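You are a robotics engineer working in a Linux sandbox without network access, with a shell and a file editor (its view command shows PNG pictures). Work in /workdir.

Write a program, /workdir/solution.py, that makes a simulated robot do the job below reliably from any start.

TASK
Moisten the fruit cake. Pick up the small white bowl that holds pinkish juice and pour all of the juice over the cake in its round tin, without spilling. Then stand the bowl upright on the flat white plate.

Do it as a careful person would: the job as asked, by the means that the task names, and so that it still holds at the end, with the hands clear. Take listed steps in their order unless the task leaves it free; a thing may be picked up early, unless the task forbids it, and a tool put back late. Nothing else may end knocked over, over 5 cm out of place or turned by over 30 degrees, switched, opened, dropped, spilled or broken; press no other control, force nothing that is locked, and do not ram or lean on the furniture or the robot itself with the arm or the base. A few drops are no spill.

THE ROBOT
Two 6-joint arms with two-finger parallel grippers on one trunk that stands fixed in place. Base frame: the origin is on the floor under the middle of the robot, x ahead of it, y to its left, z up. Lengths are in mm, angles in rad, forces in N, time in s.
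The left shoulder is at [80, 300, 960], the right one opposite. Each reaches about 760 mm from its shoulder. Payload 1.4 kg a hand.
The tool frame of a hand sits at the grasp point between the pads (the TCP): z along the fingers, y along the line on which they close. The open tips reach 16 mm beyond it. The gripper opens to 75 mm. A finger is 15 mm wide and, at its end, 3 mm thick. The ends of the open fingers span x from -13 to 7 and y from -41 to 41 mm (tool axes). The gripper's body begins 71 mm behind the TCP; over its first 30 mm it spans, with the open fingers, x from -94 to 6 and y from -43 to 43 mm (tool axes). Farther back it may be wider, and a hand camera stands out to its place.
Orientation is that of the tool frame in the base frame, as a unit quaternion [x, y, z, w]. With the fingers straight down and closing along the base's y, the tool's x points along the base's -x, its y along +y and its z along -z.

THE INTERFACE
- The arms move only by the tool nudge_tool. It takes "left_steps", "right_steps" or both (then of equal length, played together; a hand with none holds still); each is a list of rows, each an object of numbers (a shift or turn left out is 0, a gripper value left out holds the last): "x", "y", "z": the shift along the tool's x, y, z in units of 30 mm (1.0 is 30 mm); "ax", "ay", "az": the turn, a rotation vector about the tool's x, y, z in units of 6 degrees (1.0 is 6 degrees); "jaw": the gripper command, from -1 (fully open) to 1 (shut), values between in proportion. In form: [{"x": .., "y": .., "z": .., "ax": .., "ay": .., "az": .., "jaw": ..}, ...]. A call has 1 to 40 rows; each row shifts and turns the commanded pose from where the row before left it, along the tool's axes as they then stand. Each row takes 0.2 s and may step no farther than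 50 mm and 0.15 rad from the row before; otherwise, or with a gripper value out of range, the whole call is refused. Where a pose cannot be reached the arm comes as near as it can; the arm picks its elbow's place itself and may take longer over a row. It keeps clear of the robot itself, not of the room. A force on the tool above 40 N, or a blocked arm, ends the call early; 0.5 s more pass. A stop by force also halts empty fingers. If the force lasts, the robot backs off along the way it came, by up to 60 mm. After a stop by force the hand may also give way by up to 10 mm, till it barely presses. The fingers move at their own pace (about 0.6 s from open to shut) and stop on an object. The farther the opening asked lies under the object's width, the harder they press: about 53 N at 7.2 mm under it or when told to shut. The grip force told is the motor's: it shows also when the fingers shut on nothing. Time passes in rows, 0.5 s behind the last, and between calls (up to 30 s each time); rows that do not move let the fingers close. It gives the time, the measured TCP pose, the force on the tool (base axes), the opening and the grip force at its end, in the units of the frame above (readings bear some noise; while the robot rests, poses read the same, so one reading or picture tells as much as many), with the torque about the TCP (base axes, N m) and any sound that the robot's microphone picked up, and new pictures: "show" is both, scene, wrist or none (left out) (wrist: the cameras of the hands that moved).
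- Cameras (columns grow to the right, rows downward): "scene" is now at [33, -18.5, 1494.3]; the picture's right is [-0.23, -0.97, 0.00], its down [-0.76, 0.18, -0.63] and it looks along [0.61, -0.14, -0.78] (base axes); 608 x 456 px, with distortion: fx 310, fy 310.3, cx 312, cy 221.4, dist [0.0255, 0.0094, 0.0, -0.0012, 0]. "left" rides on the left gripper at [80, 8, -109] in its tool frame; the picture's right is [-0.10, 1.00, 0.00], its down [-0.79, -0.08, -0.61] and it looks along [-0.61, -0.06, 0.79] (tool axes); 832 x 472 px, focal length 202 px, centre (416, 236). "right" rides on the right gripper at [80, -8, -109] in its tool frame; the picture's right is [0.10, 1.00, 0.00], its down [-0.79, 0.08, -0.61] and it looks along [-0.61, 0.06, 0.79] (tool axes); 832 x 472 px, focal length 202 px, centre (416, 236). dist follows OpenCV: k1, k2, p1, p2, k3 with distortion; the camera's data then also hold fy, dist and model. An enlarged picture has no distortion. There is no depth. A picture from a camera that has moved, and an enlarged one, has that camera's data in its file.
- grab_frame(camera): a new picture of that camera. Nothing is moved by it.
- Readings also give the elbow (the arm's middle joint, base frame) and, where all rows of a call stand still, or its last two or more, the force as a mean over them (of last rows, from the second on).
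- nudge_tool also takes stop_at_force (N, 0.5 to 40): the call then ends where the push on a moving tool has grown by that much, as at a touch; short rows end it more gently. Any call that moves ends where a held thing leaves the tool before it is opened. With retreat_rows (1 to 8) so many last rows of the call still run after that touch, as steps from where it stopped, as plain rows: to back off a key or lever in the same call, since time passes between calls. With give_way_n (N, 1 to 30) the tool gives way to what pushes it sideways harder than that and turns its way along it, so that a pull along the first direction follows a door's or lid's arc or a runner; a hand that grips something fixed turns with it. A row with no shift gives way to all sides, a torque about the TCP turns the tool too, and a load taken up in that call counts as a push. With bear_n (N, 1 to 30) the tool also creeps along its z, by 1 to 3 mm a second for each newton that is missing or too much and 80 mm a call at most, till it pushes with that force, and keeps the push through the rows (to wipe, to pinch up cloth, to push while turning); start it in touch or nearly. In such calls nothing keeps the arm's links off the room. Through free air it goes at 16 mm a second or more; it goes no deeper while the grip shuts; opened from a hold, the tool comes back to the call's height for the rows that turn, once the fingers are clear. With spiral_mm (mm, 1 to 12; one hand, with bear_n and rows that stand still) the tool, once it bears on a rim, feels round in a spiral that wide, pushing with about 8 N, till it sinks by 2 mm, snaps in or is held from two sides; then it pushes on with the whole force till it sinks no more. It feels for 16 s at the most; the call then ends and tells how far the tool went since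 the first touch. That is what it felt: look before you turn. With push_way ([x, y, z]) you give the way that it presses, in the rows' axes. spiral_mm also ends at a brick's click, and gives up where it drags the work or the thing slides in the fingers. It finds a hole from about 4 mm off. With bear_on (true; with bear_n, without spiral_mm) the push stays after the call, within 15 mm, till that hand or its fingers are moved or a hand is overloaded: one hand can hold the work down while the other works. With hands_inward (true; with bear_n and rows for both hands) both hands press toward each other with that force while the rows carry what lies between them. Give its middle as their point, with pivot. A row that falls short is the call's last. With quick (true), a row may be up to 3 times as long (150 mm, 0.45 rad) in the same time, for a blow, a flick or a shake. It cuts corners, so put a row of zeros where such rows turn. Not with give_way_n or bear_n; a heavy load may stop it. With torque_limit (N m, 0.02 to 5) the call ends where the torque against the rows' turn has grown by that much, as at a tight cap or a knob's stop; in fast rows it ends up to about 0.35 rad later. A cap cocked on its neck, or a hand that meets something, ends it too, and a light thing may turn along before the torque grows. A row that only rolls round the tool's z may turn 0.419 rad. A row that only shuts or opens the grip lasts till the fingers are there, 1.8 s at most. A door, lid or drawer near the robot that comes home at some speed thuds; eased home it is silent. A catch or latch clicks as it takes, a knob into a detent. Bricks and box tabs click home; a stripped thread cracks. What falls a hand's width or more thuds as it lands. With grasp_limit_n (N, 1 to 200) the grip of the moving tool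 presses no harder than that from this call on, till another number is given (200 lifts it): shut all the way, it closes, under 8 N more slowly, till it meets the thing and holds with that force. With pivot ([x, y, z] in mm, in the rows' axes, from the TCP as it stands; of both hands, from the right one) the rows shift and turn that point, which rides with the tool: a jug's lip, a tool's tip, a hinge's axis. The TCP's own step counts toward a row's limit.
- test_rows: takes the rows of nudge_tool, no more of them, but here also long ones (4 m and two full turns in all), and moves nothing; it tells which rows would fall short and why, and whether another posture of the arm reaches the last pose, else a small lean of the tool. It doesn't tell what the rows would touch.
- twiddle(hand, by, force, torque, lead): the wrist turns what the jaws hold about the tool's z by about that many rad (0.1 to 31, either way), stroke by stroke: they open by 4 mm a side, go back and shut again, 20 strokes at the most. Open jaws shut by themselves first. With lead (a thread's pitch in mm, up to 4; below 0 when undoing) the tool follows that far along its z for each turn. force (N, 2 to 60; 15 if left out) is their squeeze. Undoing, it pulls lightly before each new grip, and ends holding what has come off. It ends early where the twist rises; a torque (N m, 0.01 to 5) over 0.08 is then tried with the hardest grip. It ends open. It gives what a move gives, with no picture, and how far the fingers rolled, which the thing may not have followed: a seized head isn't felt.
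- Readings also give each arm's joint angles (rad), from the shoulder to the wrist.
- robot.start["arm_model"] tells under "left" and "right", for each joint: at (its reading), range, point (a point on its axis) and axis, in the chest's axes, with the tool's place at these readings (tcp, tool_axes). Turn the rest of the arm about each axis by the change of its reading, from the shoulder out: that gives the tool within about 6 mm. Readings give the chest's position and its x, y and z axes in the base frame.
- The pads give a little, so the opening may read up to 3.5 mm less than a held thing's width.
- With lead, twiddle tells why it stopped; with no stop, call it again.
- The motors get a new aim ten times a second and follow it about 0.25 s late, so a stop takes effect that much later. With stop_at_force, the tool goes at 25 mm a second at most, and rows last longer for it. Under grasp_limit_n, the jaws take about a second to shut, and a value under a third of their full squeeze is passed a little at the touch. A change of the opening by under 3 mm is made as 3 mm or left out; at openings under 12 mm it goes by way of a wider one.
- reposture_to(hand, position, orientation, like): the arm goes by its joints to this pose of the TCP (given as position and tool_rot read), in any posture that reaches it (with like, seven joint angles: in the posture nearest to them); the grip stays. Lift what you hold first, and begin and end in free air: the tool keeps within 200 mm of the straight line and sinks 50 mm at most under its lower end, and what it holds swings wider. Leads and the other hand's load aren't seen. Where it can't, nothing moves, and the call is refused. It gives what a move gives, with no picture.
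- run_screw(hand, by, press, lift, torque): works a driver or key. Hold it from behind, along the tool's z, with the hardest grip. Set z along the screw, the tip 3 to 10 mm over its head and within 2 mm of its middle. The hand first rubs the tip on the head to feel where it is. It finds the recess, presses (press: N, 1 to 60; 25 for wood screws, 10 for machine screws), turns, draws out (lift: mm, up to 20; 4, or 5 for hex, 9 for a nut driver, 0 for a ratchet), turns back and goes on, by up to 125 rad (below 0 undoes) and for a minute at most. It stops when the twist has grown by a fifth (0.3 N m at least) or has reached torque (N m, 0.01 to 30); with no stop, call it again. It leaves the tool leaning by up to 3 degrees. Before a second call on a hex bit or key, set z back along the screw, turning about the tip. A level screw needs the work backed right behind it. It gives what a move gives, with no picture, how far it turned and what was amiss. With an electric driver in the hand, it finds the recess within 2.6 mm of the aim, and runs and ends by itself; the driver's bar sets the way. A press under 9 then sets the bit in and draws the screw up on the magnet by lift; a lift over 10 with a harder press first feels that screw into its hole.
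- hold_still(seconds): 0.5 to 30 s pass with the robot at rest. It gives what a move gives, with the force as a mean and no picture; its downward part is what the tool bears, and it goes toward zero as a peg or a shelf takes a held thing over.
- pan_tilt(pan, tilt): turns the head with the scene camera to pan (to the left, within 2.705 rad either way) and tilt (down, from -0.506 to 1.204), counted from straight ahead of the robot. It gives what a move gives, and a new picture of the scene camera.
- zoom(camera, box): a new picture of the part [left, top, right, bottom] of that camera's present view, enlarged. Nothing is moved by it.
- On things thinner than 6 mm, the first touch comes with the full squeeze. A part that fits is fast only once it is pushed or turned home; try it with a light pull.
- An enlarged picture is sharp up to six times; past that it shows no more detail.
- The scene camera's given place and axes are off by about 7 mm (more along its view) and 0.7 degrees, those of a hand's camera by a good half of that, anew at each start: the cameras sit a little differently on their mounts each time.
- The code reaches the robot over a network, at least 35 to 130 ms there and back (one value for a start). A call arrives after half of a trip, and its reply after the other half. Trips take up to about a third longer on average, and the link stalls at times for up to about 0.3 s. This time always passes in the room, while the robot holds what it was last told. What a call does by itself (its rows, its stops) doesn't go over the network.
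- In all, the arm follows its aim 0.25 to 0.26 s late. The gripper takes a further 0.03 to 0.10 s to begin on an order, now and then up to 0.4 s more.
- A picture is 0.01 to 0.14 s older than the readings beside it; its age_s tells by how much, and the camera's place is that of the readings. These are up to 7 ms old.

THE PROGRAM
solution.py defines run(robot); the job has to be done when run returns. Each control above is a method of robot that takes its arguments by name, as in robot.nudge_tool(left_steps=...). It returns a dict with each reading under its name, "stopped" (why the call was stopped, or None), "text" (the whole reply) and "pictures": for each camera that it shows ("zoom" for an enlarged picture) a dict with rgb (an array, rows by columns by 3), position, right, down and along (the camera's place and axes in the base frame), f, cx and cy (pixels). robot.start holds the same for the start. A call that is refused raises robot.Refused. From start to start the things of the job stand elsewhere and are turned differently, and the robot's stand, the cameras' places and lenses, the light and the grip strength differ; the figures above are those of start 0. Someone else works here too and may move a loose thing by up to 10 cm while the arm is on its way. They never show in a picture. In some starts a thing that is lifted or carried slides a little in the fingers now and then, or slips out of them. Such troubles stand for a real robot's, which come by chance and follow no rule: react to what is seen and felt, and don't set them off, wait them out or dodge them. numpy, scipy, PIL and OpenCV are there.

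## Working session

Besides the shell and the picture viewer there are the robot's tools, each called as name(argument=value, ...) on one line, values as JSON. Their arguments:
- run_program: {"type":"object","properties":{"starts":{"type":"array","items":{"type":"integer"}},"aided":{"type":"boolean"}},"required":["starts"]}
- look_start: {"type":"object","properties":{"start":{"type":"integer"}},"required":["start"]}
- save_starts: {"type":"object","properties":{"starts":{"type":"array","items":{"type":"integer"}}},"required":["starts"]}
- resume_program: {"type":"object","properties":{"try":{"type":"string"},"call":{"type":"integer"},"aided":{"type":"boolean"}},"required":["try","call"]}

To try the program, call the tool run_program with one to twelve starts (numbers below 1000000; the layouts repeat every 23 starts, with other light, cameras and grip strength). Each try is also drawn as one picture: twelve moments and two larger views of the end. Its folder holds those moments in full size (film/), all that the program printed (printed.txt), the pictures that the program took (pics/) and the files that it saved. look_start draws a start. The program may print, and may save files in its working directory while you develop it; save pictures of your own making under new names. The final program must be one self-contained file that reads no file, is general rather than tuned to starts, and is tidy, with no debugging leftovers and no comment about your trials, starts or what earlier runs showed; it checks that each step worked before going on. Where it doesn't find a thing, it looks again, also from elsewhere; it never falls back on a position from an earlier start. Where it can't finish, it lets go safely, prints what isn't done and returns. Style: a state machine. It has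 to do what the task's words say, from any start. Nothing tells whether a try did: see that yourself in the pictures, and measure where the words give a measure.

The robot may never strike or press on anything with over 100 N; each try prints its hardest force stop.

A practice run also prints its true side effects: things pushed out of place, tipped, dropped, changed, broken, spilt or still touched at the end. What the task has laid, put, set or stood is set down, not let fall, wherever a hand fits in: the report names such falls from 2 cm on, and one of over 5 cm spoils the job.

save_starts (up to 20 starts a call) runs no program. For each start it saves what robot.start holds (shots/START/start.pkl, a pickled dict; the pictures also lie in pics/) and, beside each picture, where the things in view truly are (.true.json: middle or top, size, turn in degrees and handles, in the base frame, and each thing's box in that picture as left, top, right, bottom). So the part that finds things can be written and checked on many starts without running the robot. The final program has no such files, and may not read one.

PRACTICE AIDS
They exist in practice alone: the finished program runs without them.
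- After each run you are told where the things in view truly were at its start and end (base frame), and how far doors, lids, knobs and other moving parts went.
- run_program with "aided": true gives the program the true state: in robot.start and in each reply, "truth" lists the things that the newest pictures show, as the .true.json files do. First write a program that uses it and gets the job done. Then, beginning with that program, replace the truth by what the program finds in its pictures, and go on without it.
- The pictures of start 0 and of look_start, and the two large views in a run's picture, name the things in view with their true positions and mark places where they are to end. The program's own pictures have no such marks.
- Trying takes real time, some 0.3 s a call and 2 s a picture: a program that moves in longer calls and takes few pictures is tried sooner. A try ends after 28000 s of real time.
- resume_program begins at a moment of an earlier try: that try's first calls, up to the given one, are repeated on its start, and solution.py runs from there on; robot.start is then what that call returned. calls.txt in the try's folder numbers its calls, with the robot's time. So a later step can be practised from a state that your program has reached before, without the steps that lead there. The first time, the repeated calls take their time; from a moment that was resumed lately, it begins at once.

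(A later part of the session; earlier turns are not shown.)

View /workdir/runs/008_start0/film.png

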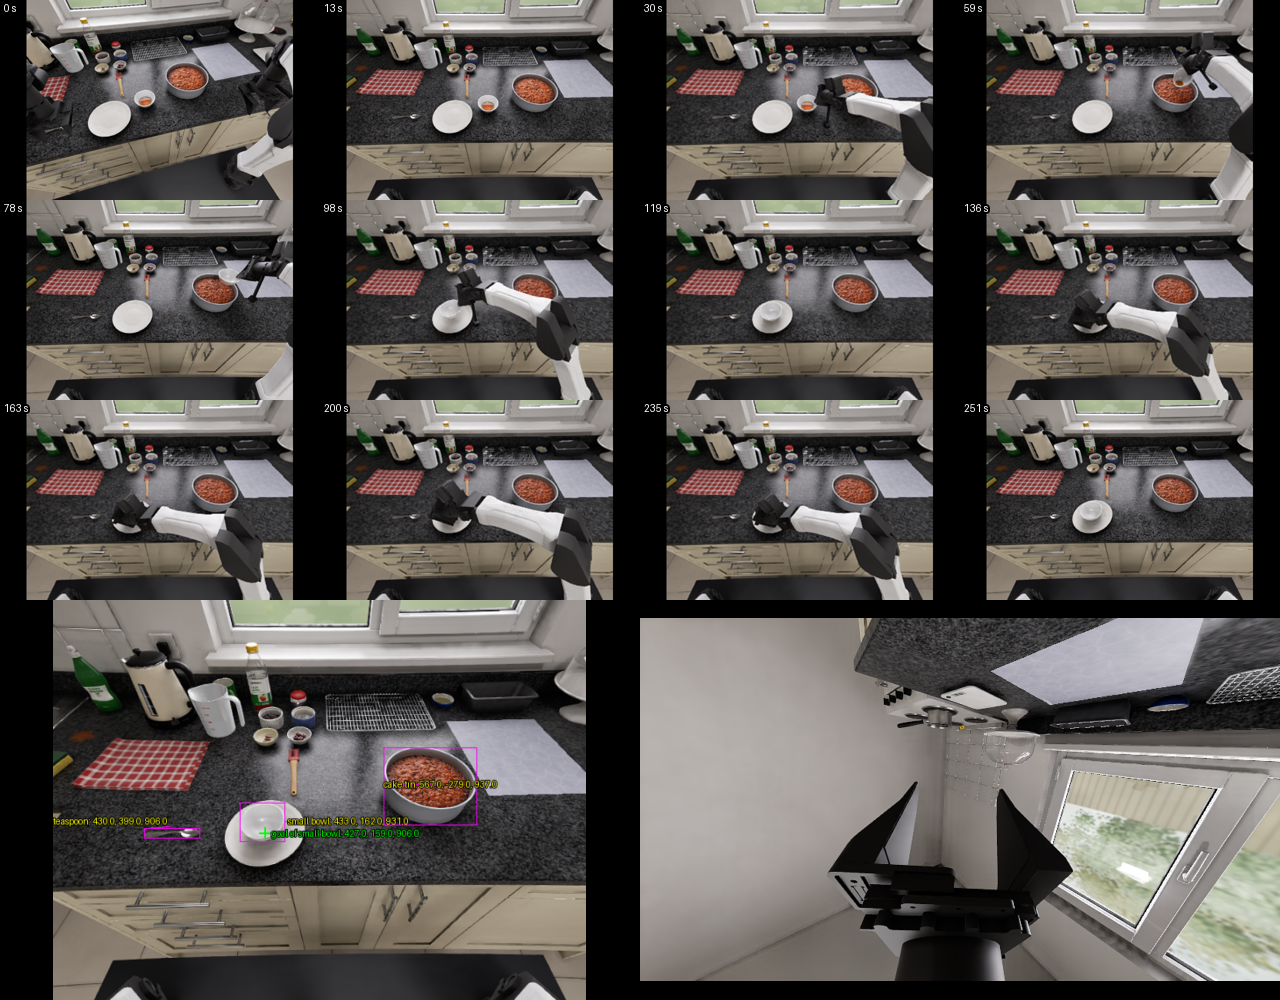

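```bash
cd /workdir && ls && cat build.sh && wc -l src/* tmp/dev.py && cat src/a_head.py src/b_geom.py
```

```text
build.sh
old
pics
runs
shots
solution.py
src
start0
tmp
#!/bin/sh
# build.sh [dev]
cd /workdir
cat src/[a-f]_*.py > solution.py
if [ "$1" = dev ]; then cat tmp/dev.py >> solution.py; fi
if [ -n "$2" ]; then cat "$2" >> solution.py; fi
python3 -c "import ast;ast.parse(open('solution.py').read())" && wc -l solution.py
   42 src/a_head.py
  112 src/b_geom.py
  341 src/c_see.py
  128 src/d_arm.py
  279 src/e_plan.py
  319 src/f_job.py
   66 tmp/dev.py
 1287 total
"""Pour the juice of the small bowl over the fruit cake, then stand the bowl on the plate.

The bowl is wider than the jaws, so it is pinched by its wall. A planner picks the hand, the
grip and the turn of the bowl from the arms' kinematics. Where no single grip serves from the
bowl over the cake to the plate, the bowl is stood on a bare spot of the counter and taken anew.
The head's camera finds the things; the hand's camera finds each again before it is acted on.
Lengths are in mm, angles in rad, poses are 4 x 4 matrices in the base frame.
"""
from collections import Counter
from contextlib import closing
from dataclasses import dataclass, replace
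from itertools import product

import cv2
import numpy as np
from numpy.linalg import inv, norm
from scipy.optimize import least_squares
from scipy.spatial import cKDTree
from scipy.spatial.transform import Rotation

rad = np.radians
UP = np.array([0.0, 0.0, 1.0])
LEVEL = np.array([1.0, 1.0, 0.0])

# The things. A bowl's frame sits in the middle of its rim, with the grip on its +x side.
COUNTER = 900.0
BOWL_RADIUS, BOWL_HEIGHT, BOWL_WALL, BOWL_FLARE = 52.0, 47.5, 3.2, rad(20)
BOWL_OUTLINE = ((53.0, 1.2), (53.4, -1.0), (51.4, -7.0), (49.0, -14.0), (46.0, -21.0),
                (42.0, -28.0), (37.0, -34.0), (31.0, -39.5), (22.0, -47.5))
TIN_RADIUS, TIN_TOP = 121.0, COUNTER + 75.0
CAKE_RADIUS, CAKE_TOP = 111.0, COUNTER + 48.0
PLATE_RADIUS, PLATE_TOP = 99.5, COUNTER + 20.0
WELL_RADIUS, WELL_TOP = 58.0, COUNTER + 6.0

# The arms. Joint angles are counted alike for both arms, as for the right one.
SHOULDER = np.array([60.0, 300.0, 960.0])
SHOULDER_OFFSET, UPPER_ARM, FOREARM, FOREARM_BEND, WRIST = 20.0, 264.0, 252.24, 0.2402, 74.0
WRIST_TO_TCP = np.array([44.0, 0.0, 166.3])
JOINT_LOW = np.array([-2.5, -1.535, 0.035, -1.535, -1.535, -2.059])
JOINT_HIGH = np.array([2.5, 2.059, 3.054, 1.535, 1.535, 2.059])
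FULL_OPENING = 75.0
FINGER_TIP = np.array([6.0, 0.0, 9.5])


# ---------------------------------------------------------------- poses and kinematics

def unit(vector):
    return vector / norm(vector, axis=-1, keepdims=True)


def apart(one, other):
    """The distance of points as seen from above."""
    return norm((one - other)[..., :2], axis=-1)


def turn(axis, angle):
    """Rotation matrices about an axis, for an angle or an array of angles."""
    vectors = np.asarray(angle, float)[..., None] * np.asarray(axis, float)
    matrices = Rotation.from_rotvec(vectors.reshape(-1, 3)).as_matrix()
    return matrices.reshape(vectors.shape[:-1] + (3, 3))


def rotation_vector(poses):
    return Rotation.from_matrix(poses[..., :3, :3]).as_rotvec()


def pose(position, rotation=np.eye(3)):
    position, rotation = np.asarray(position, float), np.asarray(rotation, float)
    result = np.zeros(np.broadcast_shapes(position.shape[:-1], rotation.shape[:-2]) + (4, 4))
    result[..., :3, :3], result[..., :3, 3], result[..., 3, 3] = rotation, position, 1.0
    return result


def shifted(poses, shift):
    return pose(poses[..., :3, 3] + shift, poses[..., :3, :3])


def carried(poses, points):
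    """Points (n, 3) that ride on the poses, in the poses' parent frame."""
    return points @ np.swapaxes(poses[..., :3, :3], -1, -2) + poses[..., None, :3, 3]


def righting(normal):
    """The smallest rotation that turns a direction upright."""
    axis = np.cross(normal, UP)
    size = norm(axis)
    return turn(axis / size, np.arctan2(size, normal[2])) if size > 1e-9 else np.eye(3)


def tilt_of(normal):
    return np.arccos(np.clip(normal[2], -1.0, 1.0))


def circle(radius, count):
    angles = np.arange(count) * 2 * np.pi / count
    return radius * np.c_[np.cos(angles), np.sin(angles), np.zeros(count)]


def disc(radius, step):
    """A level grid of points within a radius of the origin."""
    ticks = np.arange(-(radius // step), radius // step + 1) * step
    points = np.stack(np.meshgrid(ticks, ticks, [0.0]), -1).reshape(-1, 3)
    return points[norm(points, axis=1) <= radius]


def interpolate(marks, known_marks, rows):
    return np.stack([np.interp(marks, known_marks, column) for column in rows.T], -1)


def joints_for(origin, tools):
    """Joint angles of the arm at `origin` for tool poses, and how much farther it could reach."""
    wrist = tools[..., :3, 3] - tools[..., :3, :3] @ WRIST_TO_TCP - origin
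    swing = np.arctan2(wrist[..., 1], wrist[..., 0])
    cos, sin = np.cos(swing), np.sin(swing)

    def in_arm_plane(v):
        return cos * v[..., 0] + sin * v[..., 1], cos * v[..., 1] - sin * v[..., 0], v[..., 2]

    zx, zy, zz = in_arm_plane(tools[..., :3, 2])
    yx, yy, yz = in_arm_plane(tools[..., :3, 1])
    aside, pitch = np.arcsin(np.clip(zy, -1, 1)), np.arctan2(-zz, zx)
    ahead = np.hypot(wrist[..., 0], wrist[..., 1]) - SHOULDER_OFFSET - WRIST * np.cos(pitch)
    above = wrist[..., 2] + WRIST * np.sin(pitch)
    span = np.hypot(ahead, above)
    bend = np.arccos(np.clip((span**2 - UPPER_ARM**2 - FOREARM**2) / (2 * UPPER_ARM * FOREARM),
                             -1, 1))
    shoulder = np.arctan2(ahead, above) - np.arctan2(FOREARM * np.sin(bend),
                                                     UPPER_ARM + FOREARM * np.cos(bend))
    elbow = bend + FOREARM_BEND
    flex = pitch - shoulder - elbow + np.pi / 2
    roll = np.arctan2(yx * np.sin(pitch) + yz * np.cos(pitch),
                      (yz * np.sin(pitch) - yx * np.cos(pitch)) * zy + yy * np.cos(aside))
    return np.stack([swing, shoulder, elbow, flex, aside, roll], -1), UPPER_ARM + FOREARM - span


def arm_points(origin, joints):
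    """The places of the elbow and of the first wrist joint."""
    swing, shoulder, elbow = np.moveaxis(joints[..., :3], -1, 0)
    ahead = np.stack([np.cos(swing), np.sin(swing), np.zeros_like(swing)], -1)

    def link(length, angle):
        return length * (np.sin(angle)[..., None] * ahead + np.cos(angle)[..., None] * UP)

    middle = origin + SHOULDER_OFFSET * ahead + link(UPPER_ARM, shoulder)
    return middle, middle + link(FOREARM, shoulder + elbow - FOREARM_BEND)


def tool_for(origin, joints):
    """Tool poses for joint angles."""
    swing, shoulder, elbow, flex, aside, roll = np.moveaxis(joints, -1, 0)
    wrist = turn(UP, swing) @ turn([0, 1, 0], shoulder + elbow + flex - np.pi / 2)
    rotation = wrist @ turn(UP, aside) @ turn([1, 0, 0], roll) @ turn([0, 1, 0], np.pi / 2)
    return pose(arm_points(origin, joints)[1] + WRIST * wrist[..., 0] + rotation @ WRIST_TO_TCP,
                rotation)
```

```bash
cd /workdir && cat src/c_see.py
```

```text
# ---------------------------------------------------------------- seeing

BOWL_POINTS = np.concatenate([circle(radius, 48) + z * UP for radius, z in BOWL_OUTLINE])


@dataclass
class Rim:
    """A bright, rounded rim. The edge that shows best lies `bead` outside of its middle line."""
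    radius: float
    bead: float


BOWL_RIM, PLATE_RIM = Rim(BOWL_RADIUS, 1.6), Rim(PLATE_RADIUS - 1.6, 1.6)
TIN_RIM = Rim(TIN_RADIUS - 3.5, -2.3)


@dataclass
class Ring:
    """A rim as it is seen, with the share of it that edges bear out."""
    middle: np.ndarray
    normal: np.ndarray
    support: float


class View:
    """A white-balanced picture with its camera, whose told pose is moved by `correction`."""

    def __init__(self, picture, camera, correction):
        rgb = np.asarray(picture["rgb"], np.float32)
        darkest, brightest = rgb.min(-1), rgb.max(-1)
        neutral = (darkest > 0.68 * brightest) & (darkest > 30) & (brightest < 250)
        cast = np.ones(3, np.float32)
        if neutral.mean() > 0.05:
            cast = np.median(rgb[neutral] / rgb[neutral].mean(-1, keepdims=True), axis=0)
        self.camera, self.correction = camera, correction
        self.rgb = rgb / cast
        self.level = np.log(self.rgb.min(-1) + 25.0)
        self.clear = np.pad(np.ones_like(darkest[3:-3, 3:-3]), 3)
        self.size = np.array(rgb.shape[1::-1], float)
        self.position = carried(correction, np.array([picture["position"]], float))[0]
        self.axes = np.array([picture[k] for k in ("right", "down", "along")]) @ correction[:3, :3].T
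        self.focal = np.array([picture["f"], picture.get("fy", picture["f"])], float)
        self.centre = np.array([picture["cx"], picture["cy"]], float)
        self.distortion = np.asarray(picture.get("dist", np.zeros(5)), float)

    def project(self, points):
        local = (points - self.position) @ self.axes.T
        x, y = np.moveaxis(local[..., :2] / np.maximum(local[..., 2:], 1.0), -1, 0)
        k1, k2, p1, p2, k3 = self.distortion
        rr = np.minimum(x * x + y * y, 4.0)
        swell = 1 + rr * (k1 + rr * (k2 + rr * k3))
        bent = np.stack([x * swell + 2 * p1 * x * y + p2 * (rr + 2 * x * x),
                         y * swell + 2 * p2 * x * y + p1 * (rr + 2 * y * y)], -1)
        return bent * self.focal + self.centre

    def scale(self, points):
        """Pixels per mm at points."""
        return self.focal[0] / np.maximum((points - self.position) @ self.axes[2], 20.0)

    def ignore(self, points):
        """Leave out the part of the picture that a convex thing with these points covers."""
        hull = cv2.convexHull(np.int32(self.project(points)))
        cv2.fillConvexPoly(self.clear, hull, 0.0)
        cv2.polylines(self.clear, [hull], True, 0.0, 11)

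    def shows(self, pixels):
        return sample(self.clear, pixels) > 0.99

    def colours(self, points):
        return sample(self.rgb, self.project(points))

    def smooth(self, blur):
        return cv2.GaussianBlur(self.level, (0, 0), blur)

    def slopes(self, blur):
        """The gradient of the picture's level, smoothed over so many pixels."""
        slopes = np.dstack(np.gradient(self.smooth(blur))[::-1])
        return slopes * self.clear[..., None] * np.float32(blur)

    def box(self, point, radius):
        """A box of the picture's shape that holds a ball round the point."""
        half = np.minimum(radius * self.scale(point) * self.size / self.size[1], self.size / 2)
        middle = np.clip(self.project(point), half, self.size - half)
        return [int(round(v)) for v in np.r_[middle - half, middle + half]]

    def at_height(self, points, height):
        """The points on the same lines of sight that lie at that height."""
        rays = points - self.position
        return self.position + rays * (height - self.position[2]) / rays[..., 2:]


def sample(image, pixels):
    """The image's values at pixels of any shape; 0 outside."""
    count = pixels[..., 0].size
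    where = np.zeros((-(-count // 1024) * 1024, 2), np.float32)
    where[:count] = np.clip(pixels.reshape(-1, 2), -1e4, 1e4)
    values = cv2.remap(image, where.reshape(-1, 1024, 2), None, cv2.INTER_LINEAR)
    values = values.reshape((-1,) + image.shape[2:])[:count]
    return values.reshape(pixels.shape[:-1] + image.shape[2:])


def outward(loop):
    """Outward unit normals of closed, convex loops of pixels."""
    along = np.roll(loop, -1, -2) - np.roll(loop, 1, -2)
    normals = along[..., ::-1] * [1, -1] / (norm(along, axis=-1, keepdims=True) + 1e-9)
    side = np.sign(((loop - loop.mean(-2, keepdims=True)) * normals).sum((-1, -2)))
    return normals * side[..., None, None]


def edge_match(slopes, loops):
    """From -1 to 1: how plainly the picture darkens outward at each pixel of the loops."""
    slope = sample(slopes, loops)
    size = norm(slope, axis=-1)
    agreement = -(slope * outward(loops)).sum(-1) / (size + 1e-6)
    return agreement**3 * size / (size + 0.03)


def ring_scores(view, middles, rim, blur, normal=UP):
    """How well a rim matches the picture at each of these middles."""
    loops = view.project(middles[:, None] + circle(rim.radius + rim.bead, 44) @ righting(normal))
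    return np.sign(rim.bead) * edge_match(view.slopes(blur), loops).mean(-1)


def peaks(points, scores, distance, count):
    """The best-scoring points that lie at least so far apart."""
    scores, found = np.array(scores), []
    while len(found) < count and scores.max() > -np.inf:
        found.append(points[np.argmax(scores)])
        scores[norm(points - found[-1], axis=1) < distance] = -np.inf
    return found


def fit_edges(view, outline, start, spread, reaches, either_way=False):
    """Fit parameters so that `outline(parameters)`, pixels and normals, lies on edges.

    The picture darkens along the normals, unless `either_way`. `spread` tells how far each
    parameter is expected from its start, `reaches` how far to look in each round. Gives the
    parameters and the share of the visible outline that edges bear out.
    """
    values = start = np.array(start, float)
    for reach in reaches:
        pixels, normals = outline(values)
        shown = view.shows(pixels)
        steps = np.arange(-reach, reach + 0.25, 0.5)
        slope = sample(view.slopes(max(0.9, reach / 6.0)),
                       pixels[:, None] + steps[:, None] * normals[:, None])
        fall = -(slope * normals[:, None]).sum(-1)
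        fall = np.abs(fall) if either_way else np.maximum(fall, 0)
        fall = fall**3 / ((slope**2).sum(-1) + 1e-9)
        best = np.argmax(fall * (1 - 0.7 * (steps / reach) ** 2), 1)
        strength = fall[np.arange(len(best)), best] * shown
        weight = np.sqrt(strength / (strength + 0.03))
        found = pixels + steps[best, None] * normals

        def misfit(trial):
            across = ((outline(trial)[0] - found) * normals).sum(-1) / max(0.6, reach / 5.0)
            return np.r_[weight * np.sign(across) * np.sqrt(np.log1p(across**2)),
                         (trial - start) / spread]

        values = least_squares(misfit, values, x_scale=spread, max_nfev=25).x
    off = np.abs(((outline(values)[0] - found) * normals).sum(-1))
    return values, np.mean((off < 1.3) & (strength > 0.012)) / max(shown.mean(), 0.45)


def fit_ring(view, middle, rim, spread, reach, normal=UP):
    """Fit a rim near a first guess; `spread` is the guess's error in place and tilt."""
    loop = circle(rim.radius, 120) @ righting(normal)

    def tilted(values):
        return turn([values[3], values[4], 0.0], 1.0)

    def outline(values):
        points = values[:3] + loop @ tilted(values).T
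        pixels = view.project(points)
        normals = outward(pixels)
        return (pixels + normals * rim.bead * view.scale(points)[:, None],
                normals * np.sign(rim.bead))

    reaches = [reach, reach, 0.6 * reach + 1, 0.3 * reach + 2, 3.0, 2.5]
    values, support = fit_edges(view, outline, np.r_[middle, 0, 0], np.repeat(spread, [3, 2]),
                                reaches)
    return Ring(values[:3], tilted(values) @ normal, support)


def seek_ring(view, middle, rim, search, rise, tilt, normal=UP):
    """Find a rim up to `search` beside and `rise` above or below where it is expected."""
    step = max(search / 20.0, 3.0)
    lifts = np.arange(-(rise // step), rise // step + 1) * step
    middles = (middle + disc(search, step)[:, None] + lifts[:, None] * UP).reshape(-1, 3)
    blur = float(np.clip(0.6 * step * view.scale(middle), 1.5, 4.0))
    scores = ring_scores(view, middles, rim, blur, normal)
    rings = [fit_ring(view, guess, rim, (15.0, tilt), 4.0 * blur, normal)
             for guess in peaks(middles, scores, 3 * step, 4)]
    return max(rings, key=lambda ring: ring.support)


def juicy(colours, least):
    """Whether colours have the orange-pink hue of the juice and the cake, rather than red."""
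    red, green, blue = np.moveaxis(colours, -1, 0)
    return (red - green > least * (red + 15.0)) & (green - blue > 0.09 * (red - blue))


def grey(colours):
    return colours.min(-1) > 0.8 * colours.max(-1)


def whiteness(view):
    """How bright white things come out in this picture."""
    return np.percentile(view.rgb[::4, ::4].min(-1), 96)


def work_area(height, step):
    """A grid over the part of the counter that the hands can reach."""
    ahead, left = np.meshgrid(np.arange(260.0, 880.0, step), np.arange(-560.0, 560.0, step))
    return np.c_[ahead.ravel(), left.ravel(), np.full(ahead.size, height)]


def find_tin(view, middles, rise, tilt):
    """The tin, near one of these middles: a bright rim round the colour of the cake."""
    blur = 2.5 * view.scale(middles.mean(0))
    cake = juicy(cv2.GaussianBlur(view.rgb, (0, 0), blur), 0.14).astype(np.float32)
    pixels = view.project(middles[:, None] + disc(CAKE_RADIUS, 12.0) - (TIN_TOP - CAKE_TOP) * UP)
    votes = ((1.3 * sample(cake, pixels) - 0.3) * view.shows(pixels)).mean(1)
    if votes.max() < 0.15:
        return None
    ring = seek_ring(view, middles[np.argmax(votes)], TIN_RIM, 60.0, rise, tilt)
    return ring if ring.support > 0.5 else None


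def find_plate(view):
    """The plate: a round, evenly white disc of its size."""
    middles = work_area(PLATE_TOP, 6.0)
    scores = ring_scores(view, middles, PLATE_RIM, 1.6)
    best = (0.0, None)
    for guess in peaks(middles, scores, 60.0, 5):
        ring = fit_ring(view, guess, PLATE_RIM, (8.0, 0.02), 4.0)
        within = view.colours(ring.middle + np.r_[circle(72.0, 36), circle(88.0, 36)])
        around = np.percentile(view.colours(ring.middle + circle(115.0, 36)).min(-1), 40)
        white = np.mean(grey(within) & (within.min(-1) > max(1.5 * around, 0.6 * whiteness(view))))
        if ring.support > 0.7 and white > 0.5 and ring.support + white > best[0]:
            best = (ring.support + white, view.at_height(ring.middle, PLATE_TOP))
    return best[1]


def white_wall(view, ring):
    """The share of a bowl's far inner wall that is as white as china."""
    away = unit((ring.middle - view.position) * LEVEL)
    wall = np.r_[circle(47.0, 36) - 7 * UP, circle(44.0, 36) - 15 * UP]
    colours = view.colours(ring.middle + wall[wall @ away > -10.0])
    return np.mean(grey(colours) & (colours.min(-1) > 0.5 * whiteness(view)))


def bowl_guesses(view, count):
    """Likely places of the bowl's rim: bright rings of its size, white within."""
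    middles = work_area(COUNTER + BOWL_HEIGHT, 6.0)
    scores = ring_scores(view, middles, BOWL_RIM, 1.5)
    rings = [fit_ring(view, guess, BOWL_RIM, (4.0, 0.01), 3.0)
             for guess in peaks(middles, scores, 40.0, 8)]
    rings.sort(key=lambda ring: -ring.support - white_wall(view, ring))
    return [ring.middle for ring in rings[:count]]


def juice_share(view, ring):
    """The share of the bowl's opening through which juice shows."""
    return np.mean(juicy(view.colours(ring.middle + disc(46.0, 1.5) @ righting(ring.normal)), 0.1))


def find_clutter(view, bowl, tin, plate):
    """Points of the counter that other things cover: they are coloured, unlike the stone."""
    points = work_area(COUNTER + 5.0, 6.0)
    colours = sample(cv2.GaussianBlur(view.rgb, (0, 0), 1.0), view.project(points))
    covered = np.ptp(colours, axis=-1) > 0.25 * colours.max(-1) + 8.0
    for middle, radius in ((bowl, BOWL_RADIUS), (tin, TIN_RADIUS), (plate, PLATE_RADIUS)):
        covered &= apart(points, view.at_height(middle, COUNTER + 5.0)) > 1.15 * radius
    return points[covered]


def mount_error(view, tool, opening):
    """How the hand's camera sits off its told place (tool axes), from its dark fingertips."""
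    tips = FINGER_TIP + np.array([[0, -opening / 2, 0], [0, opening / 2, 0]])
    reach = int(13.0 * view.scale(tool[:3, 3]))
    seen = []
    for column, row in np.round(view.project(carried(tool, tips))).astype(int):
        patch = view.smooth(1.0)[row - reach:row + 2 * reach, column - reach:column + reach]
        dark, bright = np.percentile(patch, 4), np.percentile(patch, 70)
        labels = cv2.connectedComponents(np.uint8(patch < (dark + 1.5 * bright) / 2.5))[1]
        rows, columns = np.nonzero(labels == np.bincount(labels[-1], minlength=2)[1:].argmax() + 1)
        if bright - dark < 0.4 or len(rows) == 0 or rows.min() == 0:
            return None
        seen.append((column - reach + columns[rows <= rows.min() + 2].mean(),
                     row - reach + rows.min()))

    def misfit(error):
        return np.r_[(view.project(carried(tool, tips - error)) - seen).ravel()
                     / (0.6 * view.scale(tool[:3, 3])), error / 3.0]

    fit = least_squares(misfit, np.zeros(3))
    return fit.x if fit.cost < 15.0 else None


def bowl_silhouette(view, bowl):
    """Evenly spaced points (bowl's frame) of the bowl's outline in this view."""
    pixels = view.project(carried(bowl, BOWL_POINTS))
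    hull = cv2.convexHull(pixels.astype(np.float32), returnPoints=False)[:, 0]
    hull = np.r_[hull, hull[0]]
    way = np.r_[0, np.cumsum(norm(np.diff(pixels[hull], axis=0), axis=1))]
    return interpolate(np.linspace(0, way[-1], 100, endpoint=False), way, BOWL_POINTS[hull])


def fit_held_bowl(view, tool, grip):
    """The grip as it truly is, from the held bowl's outline: (tool in bowl's frame, support)."""
    coarse, fine = view.slopes(2.0), view.slopes(1.0)

    def bowl_at(values):
        return tool @ pose(values[:3], turn(values[3:], 1.0)) @ inv(grip)

    def match(values, slopes):
        loop = view.project(carried(bowl_at(values), bowl_silhouette(view, bowl_at(values))))
        within = norm(sample(fine, loop - 7.0 * outward(loop)), axis=-1)
        return (np.abs(edge_match(slopes, loop)).mean() - np.mean(within**2 / (within**2 + 0.003))
                - 0.003 * norm(values[:3]) - 0.1 * norm(values[3:]))

    def refined(values):
        for reaches in ([6.0, 4.0], [3.0, 2.5]):
            points = bowl_silhouette(view, bowl_at(values))

            def outline(trial):
                pixels = view.project(carried(bowl_at(trial), points))
                return pixels, outward(pixels)

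            values, support = fit_edges(view, outline, values,
                                        np.array([2.0, 1.0, 2.0, 0.03, 0.06, 0.03]), reaches, True)
        return values, support

    slides = np.array([[x, 0, z, 0, twist, 0] for twist, x, z in product(
        rad(np.arange(-28, 29, 4)), np.arange(-12, 13, 3), np.arange(-12, 13, 3))])
    guesses = peaks(slides, [match(values, coarse) for values in slides], 4.0, 3)
    values, support = max(map(refined, guesses), key=lambda fit: match(fit[0], fine))
    return inv(bowl_at(values)) @ tool, support
```

```bash
cd /workdir && cat src/d_arm.py src/e_plan.py
```

```text
# ---------------------------------------------------------------- moving

BRISK, CAREFUL, GENTLE, CREEP = 200.0, 85.0, 50.0, 25.0  # mm/s
MM_PER_RAD = 300.0
ROW_TIME, MOST_ROWS, RAMP_ROWS = 0.2, 40, 3
SAFE_HEIGHT = TIN_TOP + 85.0
COMMAND_LOW = np.maximum(JOINT_LOW + 0.02, [-np.inf, -np.inf, FOREARM_BEND + 0.1] + [-np.inf] * 3)
COMMAND_HIGH = JOINT_HIGH - 0.02
MOST_BIAS = 0.09
PARKED = np.array([0.9, -0.55, 2.0, 0.42, 0.0, 0.0])
OVERLOOKING = np.array([-0.35, -0.25, 1.35, 1.45, 0.0, 0.0])


class Trouble(Exception):
    """A step did not work."""


class Arm:
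    """An arm. Its soft joints are read off their true angles, and they trail their command."""

    def __init__(self, robot, name, side):
        self.robot, self.name, self.side = robot, name, side
        self.origin = SHOULDER * [1, side, 1]
        self.error = np.eye(4)  # the true tool in the frame of the tool as it is read
        self.mount = np.zeros(3)  # how the camera sits off its told place, in the tool's axes
        self.bias = np.zeros(6)  # what the joints have to be told beyond the wanted angles
        self.note(robot.start)
        self.command = self.reading

    def note(self, reply):
        self.reading = pose(reply[f"{self.name}_position"],
                            Rotation.from_quat(reply[f"{self.name}_tool_rot"]).as_matrix())
        self.opening = reply[f"{self.name}_gripper_width"]

    @property
    def tool(self):
        return self.reading @ self.error

    def joints(self, tools):
        return joints_for(self.origin, tools @ inv(self.error))

    def toward_shoulder(self, point):
        return unit((self.origin - point) * LEVEL)

    def send(self, commands, opening=None, **options):
        """One call of nudge_tool through these commanded poses."""
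        steps = inv(np.concatenate([self.command[None], commands[:-1]])) @ commands
        rows = [dict(zip(("x", "y", "z", "ax", "ay", "az"), row)) for row in
                np.c_[steps[:, :3, 3] / 30.0, rotation_vector(steps) / rad(6)].tolist()]
        if opening is not None:
            rows[0]["jaw"] = 1.0 - 2.0 * opening / FULL_OPENING
        reply = self.robot.nudge_tool(**{f"{self.name}_steps": rows}, **options)
        self.note(reply)
        self.command = commands[-1]
        if reply["stopped"] or "out of reach" in reply["text"]:
            self.command, self.bias = self.reading, np.zeros(6)
            raise Trouble(reply["stopped"] or f"the {self.name} hand fell short")
        return reply

    def follow(self, tools, speed, opening=None):
        """Pass through tool poses by the joints, easing in and out."""
        wanted = self.joints(tools.reshape(-1, 4, 4))[0]
        angles = np.vstack([joints_for(self.origin, self.command)[0],
                            np.clip(wanted + self.bias, COMMAND_LOW, COMMAND_HIGH)])
        angles = interpolate(np.linspace(0, len(wanted), 25 * len(wanted) + 1),
                             np.arange(len(angles)), angles)
        poses = tool_for(self.origin, angles)
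        steps = inv(poses[:-1]) @ poses[1:]
        turns = np.maximum(norm(rotation_vector(steps), axis=1), abs(np.diff(angles, axis=0)).max(1))
        way = np.r_[0, np.cumsum(np.maximum(norm(steps[:, :3, 3], axis=1), MM_PER_RAD * turns))]
        rows = int(way[-1] / (speed * ROW_TIME)) + 1
        calls = -(-rows // (MOST_ROWS - RAMP_ROWS))
        middles = np.arange(-(-rows // calls) + min(rows, RAMP_ROWS)) + 0.5
        pace = np.minimum(np.minimum(middles, middles[::-1]), RAMP_ROWS)
        for call in range(calls):
            marks = (call + np.cumsum(pace) / pace.sum()) * way[-1] / calls
            self.send(tool_for(self.origin, interpolate(marks, way, angles)), opening)

    def settle(self, tool, tolerance):
        """Make up for sag and friction at this pose. Gives how far off the tool remains."""
        for _ in range(4):
            off = inv(tool) @ self.tool
            if norm(off[:3, 3]) < tolerance and norm(rotation_vector(off)) < tolerance / 150.0:
                break
            lag = self.joints(tool)[0] - self.joints(self.tool)[0]
            self.bias = np.clip(self.bias + 0.9 * lag, -MOST_BIAS, MOST_BIAS)
            self.follow(tool, GENTLE)
        return norm((tool - self.tool)[:3, 3])

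    def go(self, tools, speed, tolerance, opening=None):
        self.follow(tools, speed, opening)
        return self.settle(tools.reshape(-1, 4, 4)[-1], tolerance)

    def set_jaws(self, opening, **options):
        self.send(np.array([self.command] * 6), opening, **options)

    def take_posture(self, joints):
        """Rise clear of everything on the counter, then go to these joint angles, hand open."""
        posture = tool_for(self.origin, joints * [self.side, 1, 1, 1, 1, 1]) @ self.error
        if norm((posture - self.tool)[:3, 3]) < 25.0:
            return
        self.bias = np.zeros(6)
        rise = np.linspace(0, max(SAFE_HEIGHT - self.tool[2, 3], 0.0), 12)[1:, None]
        if rise.any():
            self.follow(shifted(self.tool, rise * (UP + 0.3 * self.toward_shoulder(self.tool[:3, 3]))),
                        CAREFUL)
        self.follow(posture, BRISK, FULL_OPENING)

    def look(self):
        picture = self.send(self.command[None], show="wrist")["pictures"][self.name]
        return View(picture, self.name, self.tool @ pose(self.mount) @ inv(self.reading))

    def gauge_camera(self):
        """Find how the camera sits on the hand, once."""
        if not self.mount.any():
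            found = mount_error(self.look(), self.tool, self.opening)
            self.mount = self.mount if found is None else found

    def learn_from(self, ring, height):
        """Take a level rim of known height as the measure of the arm's error. Gives its middle."""
        middle = np.r_[ring.middle[:2], height]
        error = inv(self.reading) @ pose(middle, righting(ring.normal)) @ pose(-ring.middle) @ self.tool
        if norm(error[:3, 3]) > 50.0 or norm(rotation_vector(error)) > rad(12):
            return None
        self.error = error
        return middle


# ---------------------------------------------------------------- planning

GRIP_OPENING = 44.0
GRIP_LEANS = rad([30, 40, 46, 50, 54, 57, 60])
GRIP_SKEWS = rad([0, 14, 28, 40])
TIP_DEPTH = 21.0
POUR_TILT = rad(100)
CARRY_HEIGHT = TIN_TOP + BOWL_HEIGHT + 27.0
YAWS = rad(np.arange(0.0, 360.0, 5.0))
BARRED = 100.0
RELAY_COST = 4.0
BOWL_BALLS = np.c_[BOWL_POINTS[::4], np.zeros(len(BOWL_POINTS[::4]))]


@dataclass
class Layout:
    """Where the things stand: the middles of their rims, and points of other things."""
    bowl: np.ndarray
    tin: np.ndarray
    plate: np.ndarray
    clutter: np.ndarray

    def solids(self):
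        """The tin, the plate and the counter as upright cylinders (middle, radius, top)."""
        return [(self.tin, TIN_RADIUS, TIN_TOP), (self.plate, PLATE_RADIUS, PLATE_TOP),
                (self.plate, np.inf, COUNTER)]

    def moved(self, shift):
        return Layout(self.bowl + shift, self.tin + shift, self.plate + shift, self.clutter + shift)


@dataclass
class Plan:
    """How the bowl is taken, and whether it is emptied in that grip."""
    arm: Arm
    grip: np.ndarray
    skew: float
    yaw: float
    pours: bool
    cost: float

    @property
    def opening(self):
        return GRIP_OPENING + 25.0 * self.skew

    def tool(self, rim):
        return pose(rim, turn(UP, self.yaw)) @ skewed(self.grip, self.skew)


def wall_grip(lean, inner_finger):
    """The tool in the bowl's frame: pads flat on the wall, leaning along it, camera below."""
    down_wall = np.array([-np.sin(BOWL_FLARE), 0.0, -np.cos(BOWL_FLARE)])
    y = inner_finger * np.array([-np.cos(BOWL_FLARE), 0.0, np.sin(BOWL_FLARE)])
    z = np.cos(lean) * down_wall - np.sin(lean) * np.cross(y, down_wall)
    depth = TIP_DEPTH - FINGER_TIP[2] * np.cos(lean) - FINGER_TIP[0] * np.sin(lean)
    return pose(np.array([BOWL_RADIUS, 0.0, 0.0]) + depth * down_wall, np.c_[np.cross(y, z), y, z])


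def skewed(grip, skew):
    """The grip turned toward the bowl's middle. It reaches farther; shutting draws the bowl in."""
    return pose(grip[:3, 3], turn(UP, skew * np.sign(grip[1, 2])) @ grip[:3, :3])


def hand_balls(arm, opening):
    """Balls (x, y, z, radius) in the tool's frame that stand for the hand, its camera first."""
    half = opening / 2
    balls = [(87, 9 * arm.side, -118, 16), (45, 5 * arm.side, -120, 8), (-44, 0, -115, 36),
             (-44, 0, -166, 42)]
    for y in (-1, 1):
        balls += [(0, y * (half + 2), 4, 2), (0, y * (half + 5), -25, 6),
                  (-2, y * (half + 12), -62, 10), (-86, y * (half + 12), -62, 10),
                  (-8, y * 38, -84, 15), (-80, y * 38, -84, 15)]
    return np.array(balls, float)


def gap(poses, balls, solids):
    """For each pose, the least distance of the balls that ride on it from the solids."""
    points = carried(poses, balls[:, :3])
    least = np.inf
    for middle, radius, top in solids:
        beside, above = apart(points, middle) - radius, points[..., 2] - top
        least = np.minimum(least, np.hypot(np.maximum(beside, 0), np.maximum(above, 0))
                           + np.minimum(np.maximum(beside, above), 0))
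    return (least - balls[:, 3]).min(-1)


def clutter_distance(points, layout):
    """How far points lie, seen from above, from the nearest other thing."""
    if not len(layout.clutter):
        return np.full(points.shape[:-1], np.inf)
    return cKDTree(layout.clutter[:, :2]).query(points[..., :2])[0]


def shortfall(value, least, ample):
    """A cost that is 0 from `ample` on, 1 at `least` and over BARRED below that."""
    return np.maximum((ample - value) / (ample - least), 0) ** 2 + BARRED * (value < least)


def hand_cost(arm, tools, layout, opening=BOWL_WALL, least=5.0):
    """What speaks against tool poses: little reach or joint travel left, little room."""
    joints, spare = arm.joints(tools)
    margin = np.minimum(joints - JOINT_LOW, JOINT_HIGH - joints) - [0, 0, 0, 0, 0.25, 0]
    balls, solids = hand_balls(arm, opening), layout.solids()
    return (3 * shortfall(spare, 3.0, 30.0) + shortfall(margin.min(-1), 0.08, 0.35)
            + 2 * shortfall(gap(tools, balls, solids[:2]), least, least + 15.0)
            + 2 * shortfall(gap(tools, balls, solids[2:]), least, least + 20.0))


def standing_costs(arm, grip, rim, layout):
    """For each of YAWS, the cost of taking or leaving a bowl that stands with its rim there."""
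    tools = pose(rim, turn(UP, YAWS)) @ grip
    camera = carried(tools, hand_balls(arm, 0.0)[:1, :3])[:, 0]
    grazes = (clutter_distance(camera, layout) < 35.0) & (camera[:, 2] < COUNTER + 42.0)
    askew = arm.joints(tools)[0][:, 4]
    return hand_cost(arm, tools, layout, GRIP_OPENING) + 4.0 * grazes + 0.5 * askew**2


def pour_bowls(point, lip, yaw, swing, tilts):
    """Bowl poses that tip over the rim at the angle `lip`, which stays low above `point`."""
    lip, yaw, swing, tilts = np.broadcast_arrays(lip, yaw, swing, tilts)
    rotation = (turn(UP, yaw + swing * tilts / POUR_TILT + lip) @ turn([0, 1, 0], tilts)
                @ turn(UP, -lip))
    spout = BOWL_RADIUS * np.stack([np.cos(lip), np.sin(lip), np.zeros_like(lip)], -1)
    radii, heights = np.array(BOWL_OUTLINE).T
    lowest = (heights * np.cos(tilts[..., None]) - radii * np.sin(tilts[..., None])).min(-1)
    position = point - (rotation @ spout[..., None])[..., 0]
    position[..., 2] = CARRY_HEIGHT - BOWL_HEIGHT - lowest
    return pose(position, rotation)


def best_pour(arm, grip, layout):
    """The cheapest way to empty the bowl over the cake: (cost, arguments of pour_bowls)."""
    lip, yaw, swing = (a.ravel() for a in np.meshgrid(
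        rad([120, 150, 180, 210, 240]), YAWS[::3], rad([-60, -30, 0, 30, 60])))
    tilts = np.linspace(0, POUR_TILT, 7)
    best = (np.inf, None)
    for offset in (0.0, 16.0, 32.0):
        if (offset / 25.0) ** 2 > best[0]:
            break
        point = layout.tin + offset * arm.toward_shoulder(layout.tin)
        tools = pour_bowls(point, lip[:, None], yaw[:, None], swing[:, None], tilts) @ grip
        costs = (hand_cost(arm, tools, layout, least=20.0).max(-1)
                 + 0.3 * swing**2 + 0.5 * (lip - np.pi) ** 2 + (offset / 25.0) ** 2
                 + 0.2 * (arm.joints(tools)[0][..., 4] ** 2).max(-1))
        k = np.argmin(costs)
        if costs[k] < best[0]:
            best = (costs[k], (point, lip[k], yaw[k], swing[k]))
    return best


def best_standing(arm, grip, rim, layout):
    """The cheapest way to stand the bowl with its rim there: (cost, pose of the bowl)."""
    costs = standing_costs(arm, grip, rim, layout)
    return costs.min(), pose(rim, turn(UP, YAWS[np.argmin(costs)]))


def best_on_plate(arm, grip, layout):
    """The cheapest way to stand the bowl on the plate: (cost, pose of the bowl)."""
    rim = np.r_[layout.plate[:2], WELL_TOP + BOWL_HEIGHT]
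    options = [(offset / 10.0,
                *best_standing(arm, grip, rim + offset * arm.toward_shoulder(rim), layout))
               for offset in (0.0, 6.0, 12.0)]
    return min(((extra + cost, bowl) for extra, cost, bowl in options), key=lambda o: o[0])


def relay_spot(layout):
    """A bare spot of the counter, between the things, that both hands reach well."""
    shares = np.array([(a, b, 1 - a - b) for a in np.linspace(0, 1, 31)
                       for b in np.linspace(0, 1 - a, 31)])
    spots = shares @ np.array([layout.bowl, layout.tin, layout.plate])
    spots[:, 2] = COUNTER + BOWL_HEIGHT
    farthest = np.maximum(apart(spots, SHOULDER), apart(spots, SHOULDER * [1, -1, 1]))
    costs = (shortfall(apart(spots, layout.tin) - TIN_RADIUS - BOWL_RADIUS, 25.0, 90.0)
             + shortfall(apart(spots, layout.plate) - PLATE_RADIUS - BOWL_RADIUS, 15.0, 55.0)
             + shortfall(clutter_distance(spots, layout) - BOWL_RADIUS, 5.0, 40.0)
             + (np.maximum(farthest - 580.0, 0) / 70.0) ** 2)
    return spots[np.argmin(costs)] if costs.min() < BARRED else None


def best_plan(arms, layout, poured, former=None):
    """Choose the hand and the grip, and whether that grip also pours. None if nothing serves."""
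    spot = relay_spot(layout)
    picks = []
    for arm, finger, lean in product(arms, (1, -1), GRIP_LEANS):
        grip = wall_grip(lean, finger)
        costs = np.array([standing_costs(arm, skewed(grip, skew), layout.bowl, layout)
                          + 8.0 * skew for skew in GRIP_SKEWS])
        skew, yaw = np.unravel_index(np.argmin(costs), costs.shape)
        cost = costs.min() + (lean - rad(46)) ** 2
        if former and grip[1, 2] * former.grip[1, 2] < 0:
            cost += 1.0
        picks.append(Plan(arm, grip, GRIP_SKEWS[skew], YAWS[yaw], False, cost))
    best = None
    for pick in sorted(picks, key=lambda plan: plan.cost):
        limit = best.cost if best else BARRED
        if pick.cost >= limit:
            break
        relay = BARRED
        if spot is not None:
            relay = RELAY_COST + best_standing(pick.arm, pick.grip, spot, layout)[0]
        finish = min(relay, best_on_plate(pick.arm, pick.grip, layout)[0])
        if not poured and pick.cost + finish < limit:
            finish += best_pour(pick.arm, pick.grip, layout)[0]
            pick.pours = finish < relay + 1.0
            finish = min(finish, relay + 1.0)
        pick.cost += finish
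        best = pick if pick.cost < limit else best
    return best


def drawn_back(tool, up, back):
    """The tool raised and drawn back against the way that it points, once or step by step."""
    return shifted(tool, np.multiply.outer(up, UP)
                   - np.multiply.outer(back, unit(tool[:3, 2] * LEVEL)))


def reachable_near(arm, tool, layout, opening):
    """The tool pose, shifted sideways as far as the arm asks for it."""
    shifts = disc(72.0, 12.0)
    tools = shifted(tool, shifts)
    return tools[np.argmin(hand_cost(arm, tools, layout, opening) + (shifts**2).sum(1) / 40.0**2)]


def climb(arm, grip, bowl, layout):
    """Bowl poses from `bowl` up to the carrying height, drawing in where the arm or tin asks."""
    sideways = disc(9.0, 3.0)
    path = [bowl]
    while path[-1][2, 3] < CARRY_HEIGHT - 0.5:
        bowls = shifted(path[-1], sideways + UP * min(10.0, CARRY_HEIGHT - path[-1][2, 3]))
        costs = (hand_cost(arm, bowls @ grip, layout) + 0.01 * (sideways**2).sum(1)
                 + shortfall(gap(bowls, BOWL_BALLS, layout.solids()[:1]), 4.0, 28.0))
        path.append(bowls[np.argmin(costs)])


def sweep(arm, first, last):
    """Poses from one to another, going round the shoulder."""
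    ends = np.array([first, last])
    x, y, heights = (ends[:, :3, 3] - arm.origin).T
    angles = np.arctan2(y, x)
    local = turn(UP, -angles) @ ends[:, :3, :3]
    share = np.linspace(0, 1, 25)
    angle, radius, height = interpolate(share, [0, 1], np.c_[angles, np.hypot(x, y), heights]).T
    return pose(arm.origin + np.c_[radius * np.cos(angle), radius * np.sin(angle), height],
                turn(UP, angle) @ turn(rotation_vector(local[1] @ local[0].T), share) @ local[0])


def hidden_share(arm, tools, eye, points):
    """For each tool pose, the share of its points that the arm hides from an eye."""
    elbow, wrist = arm_points(arm.origin, arm.joints(tools)[0])
    links = [elbow + share * (wrist - elbow) for share in np.linspace(0, 1, 7)]
    links.append(carried(tools, np.array([[-105.0, 0.0, -166.0]]))[:, 0])
    balls = hand_balls(arm, BOWL_WALL)
    middles = np.concatenate([np.stack(links, 1), carried(tools, balls[:, :3])], 1) - eye
    radii = np.r_[np.full(len(links), 62.0), balls[:, 3] + 14.0]
    off = norm(np.cross(middles[:, None], unit(points - eye)[:, :, None]), axis=-1)
    return (off < radii).any(-1).mean(-1)


def best_showing(arm, grip, bowl, layout, eye):
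    """A pose near `bowl` in which the eye sees the bowl's bottom past the arm, or None."""
    options = []
    for shift, yaw in product(disc(90.0, 45.0), rad(np.arange(-75, 76, 15))):
        position = bowl[:3, 3] + shift + 12.0 * UP
        sight = unit(eye - position)
        tipped = turn(unit(np.cross(UP, sight)), max(tilt_of(sight) - rad(30), 0.0))
        options.append((pose(position, tipped @ turn(UP, yaw) @ bowl[:3, :3]),
                        (shift @ shift) / 150.0**2 + 0.2 * yaw**2))
    bowls, costs = (np.array(column) for column in zip(*options))
    bottom = np.r_[circle(30.0, 8) - 35.0 * UP, circle(BOWL_RADIUS, 8)]
    costs = (costs + hand_cost(arm, bowls @ grip, layout, least=20.0)
             + 6 * hidden_share(arm, bowls @ grip, eye, carried(bowls, bottom)))
    for k in np.argsort(costs)[:10]:
        way = sweep(arm, bowl, bowls[k]) @ grip
        if costs[k] < 5.0 and hand_cost(arm, way, layout, least=15.0).max() < BARRED:
            return bowls[k]
    return None
```

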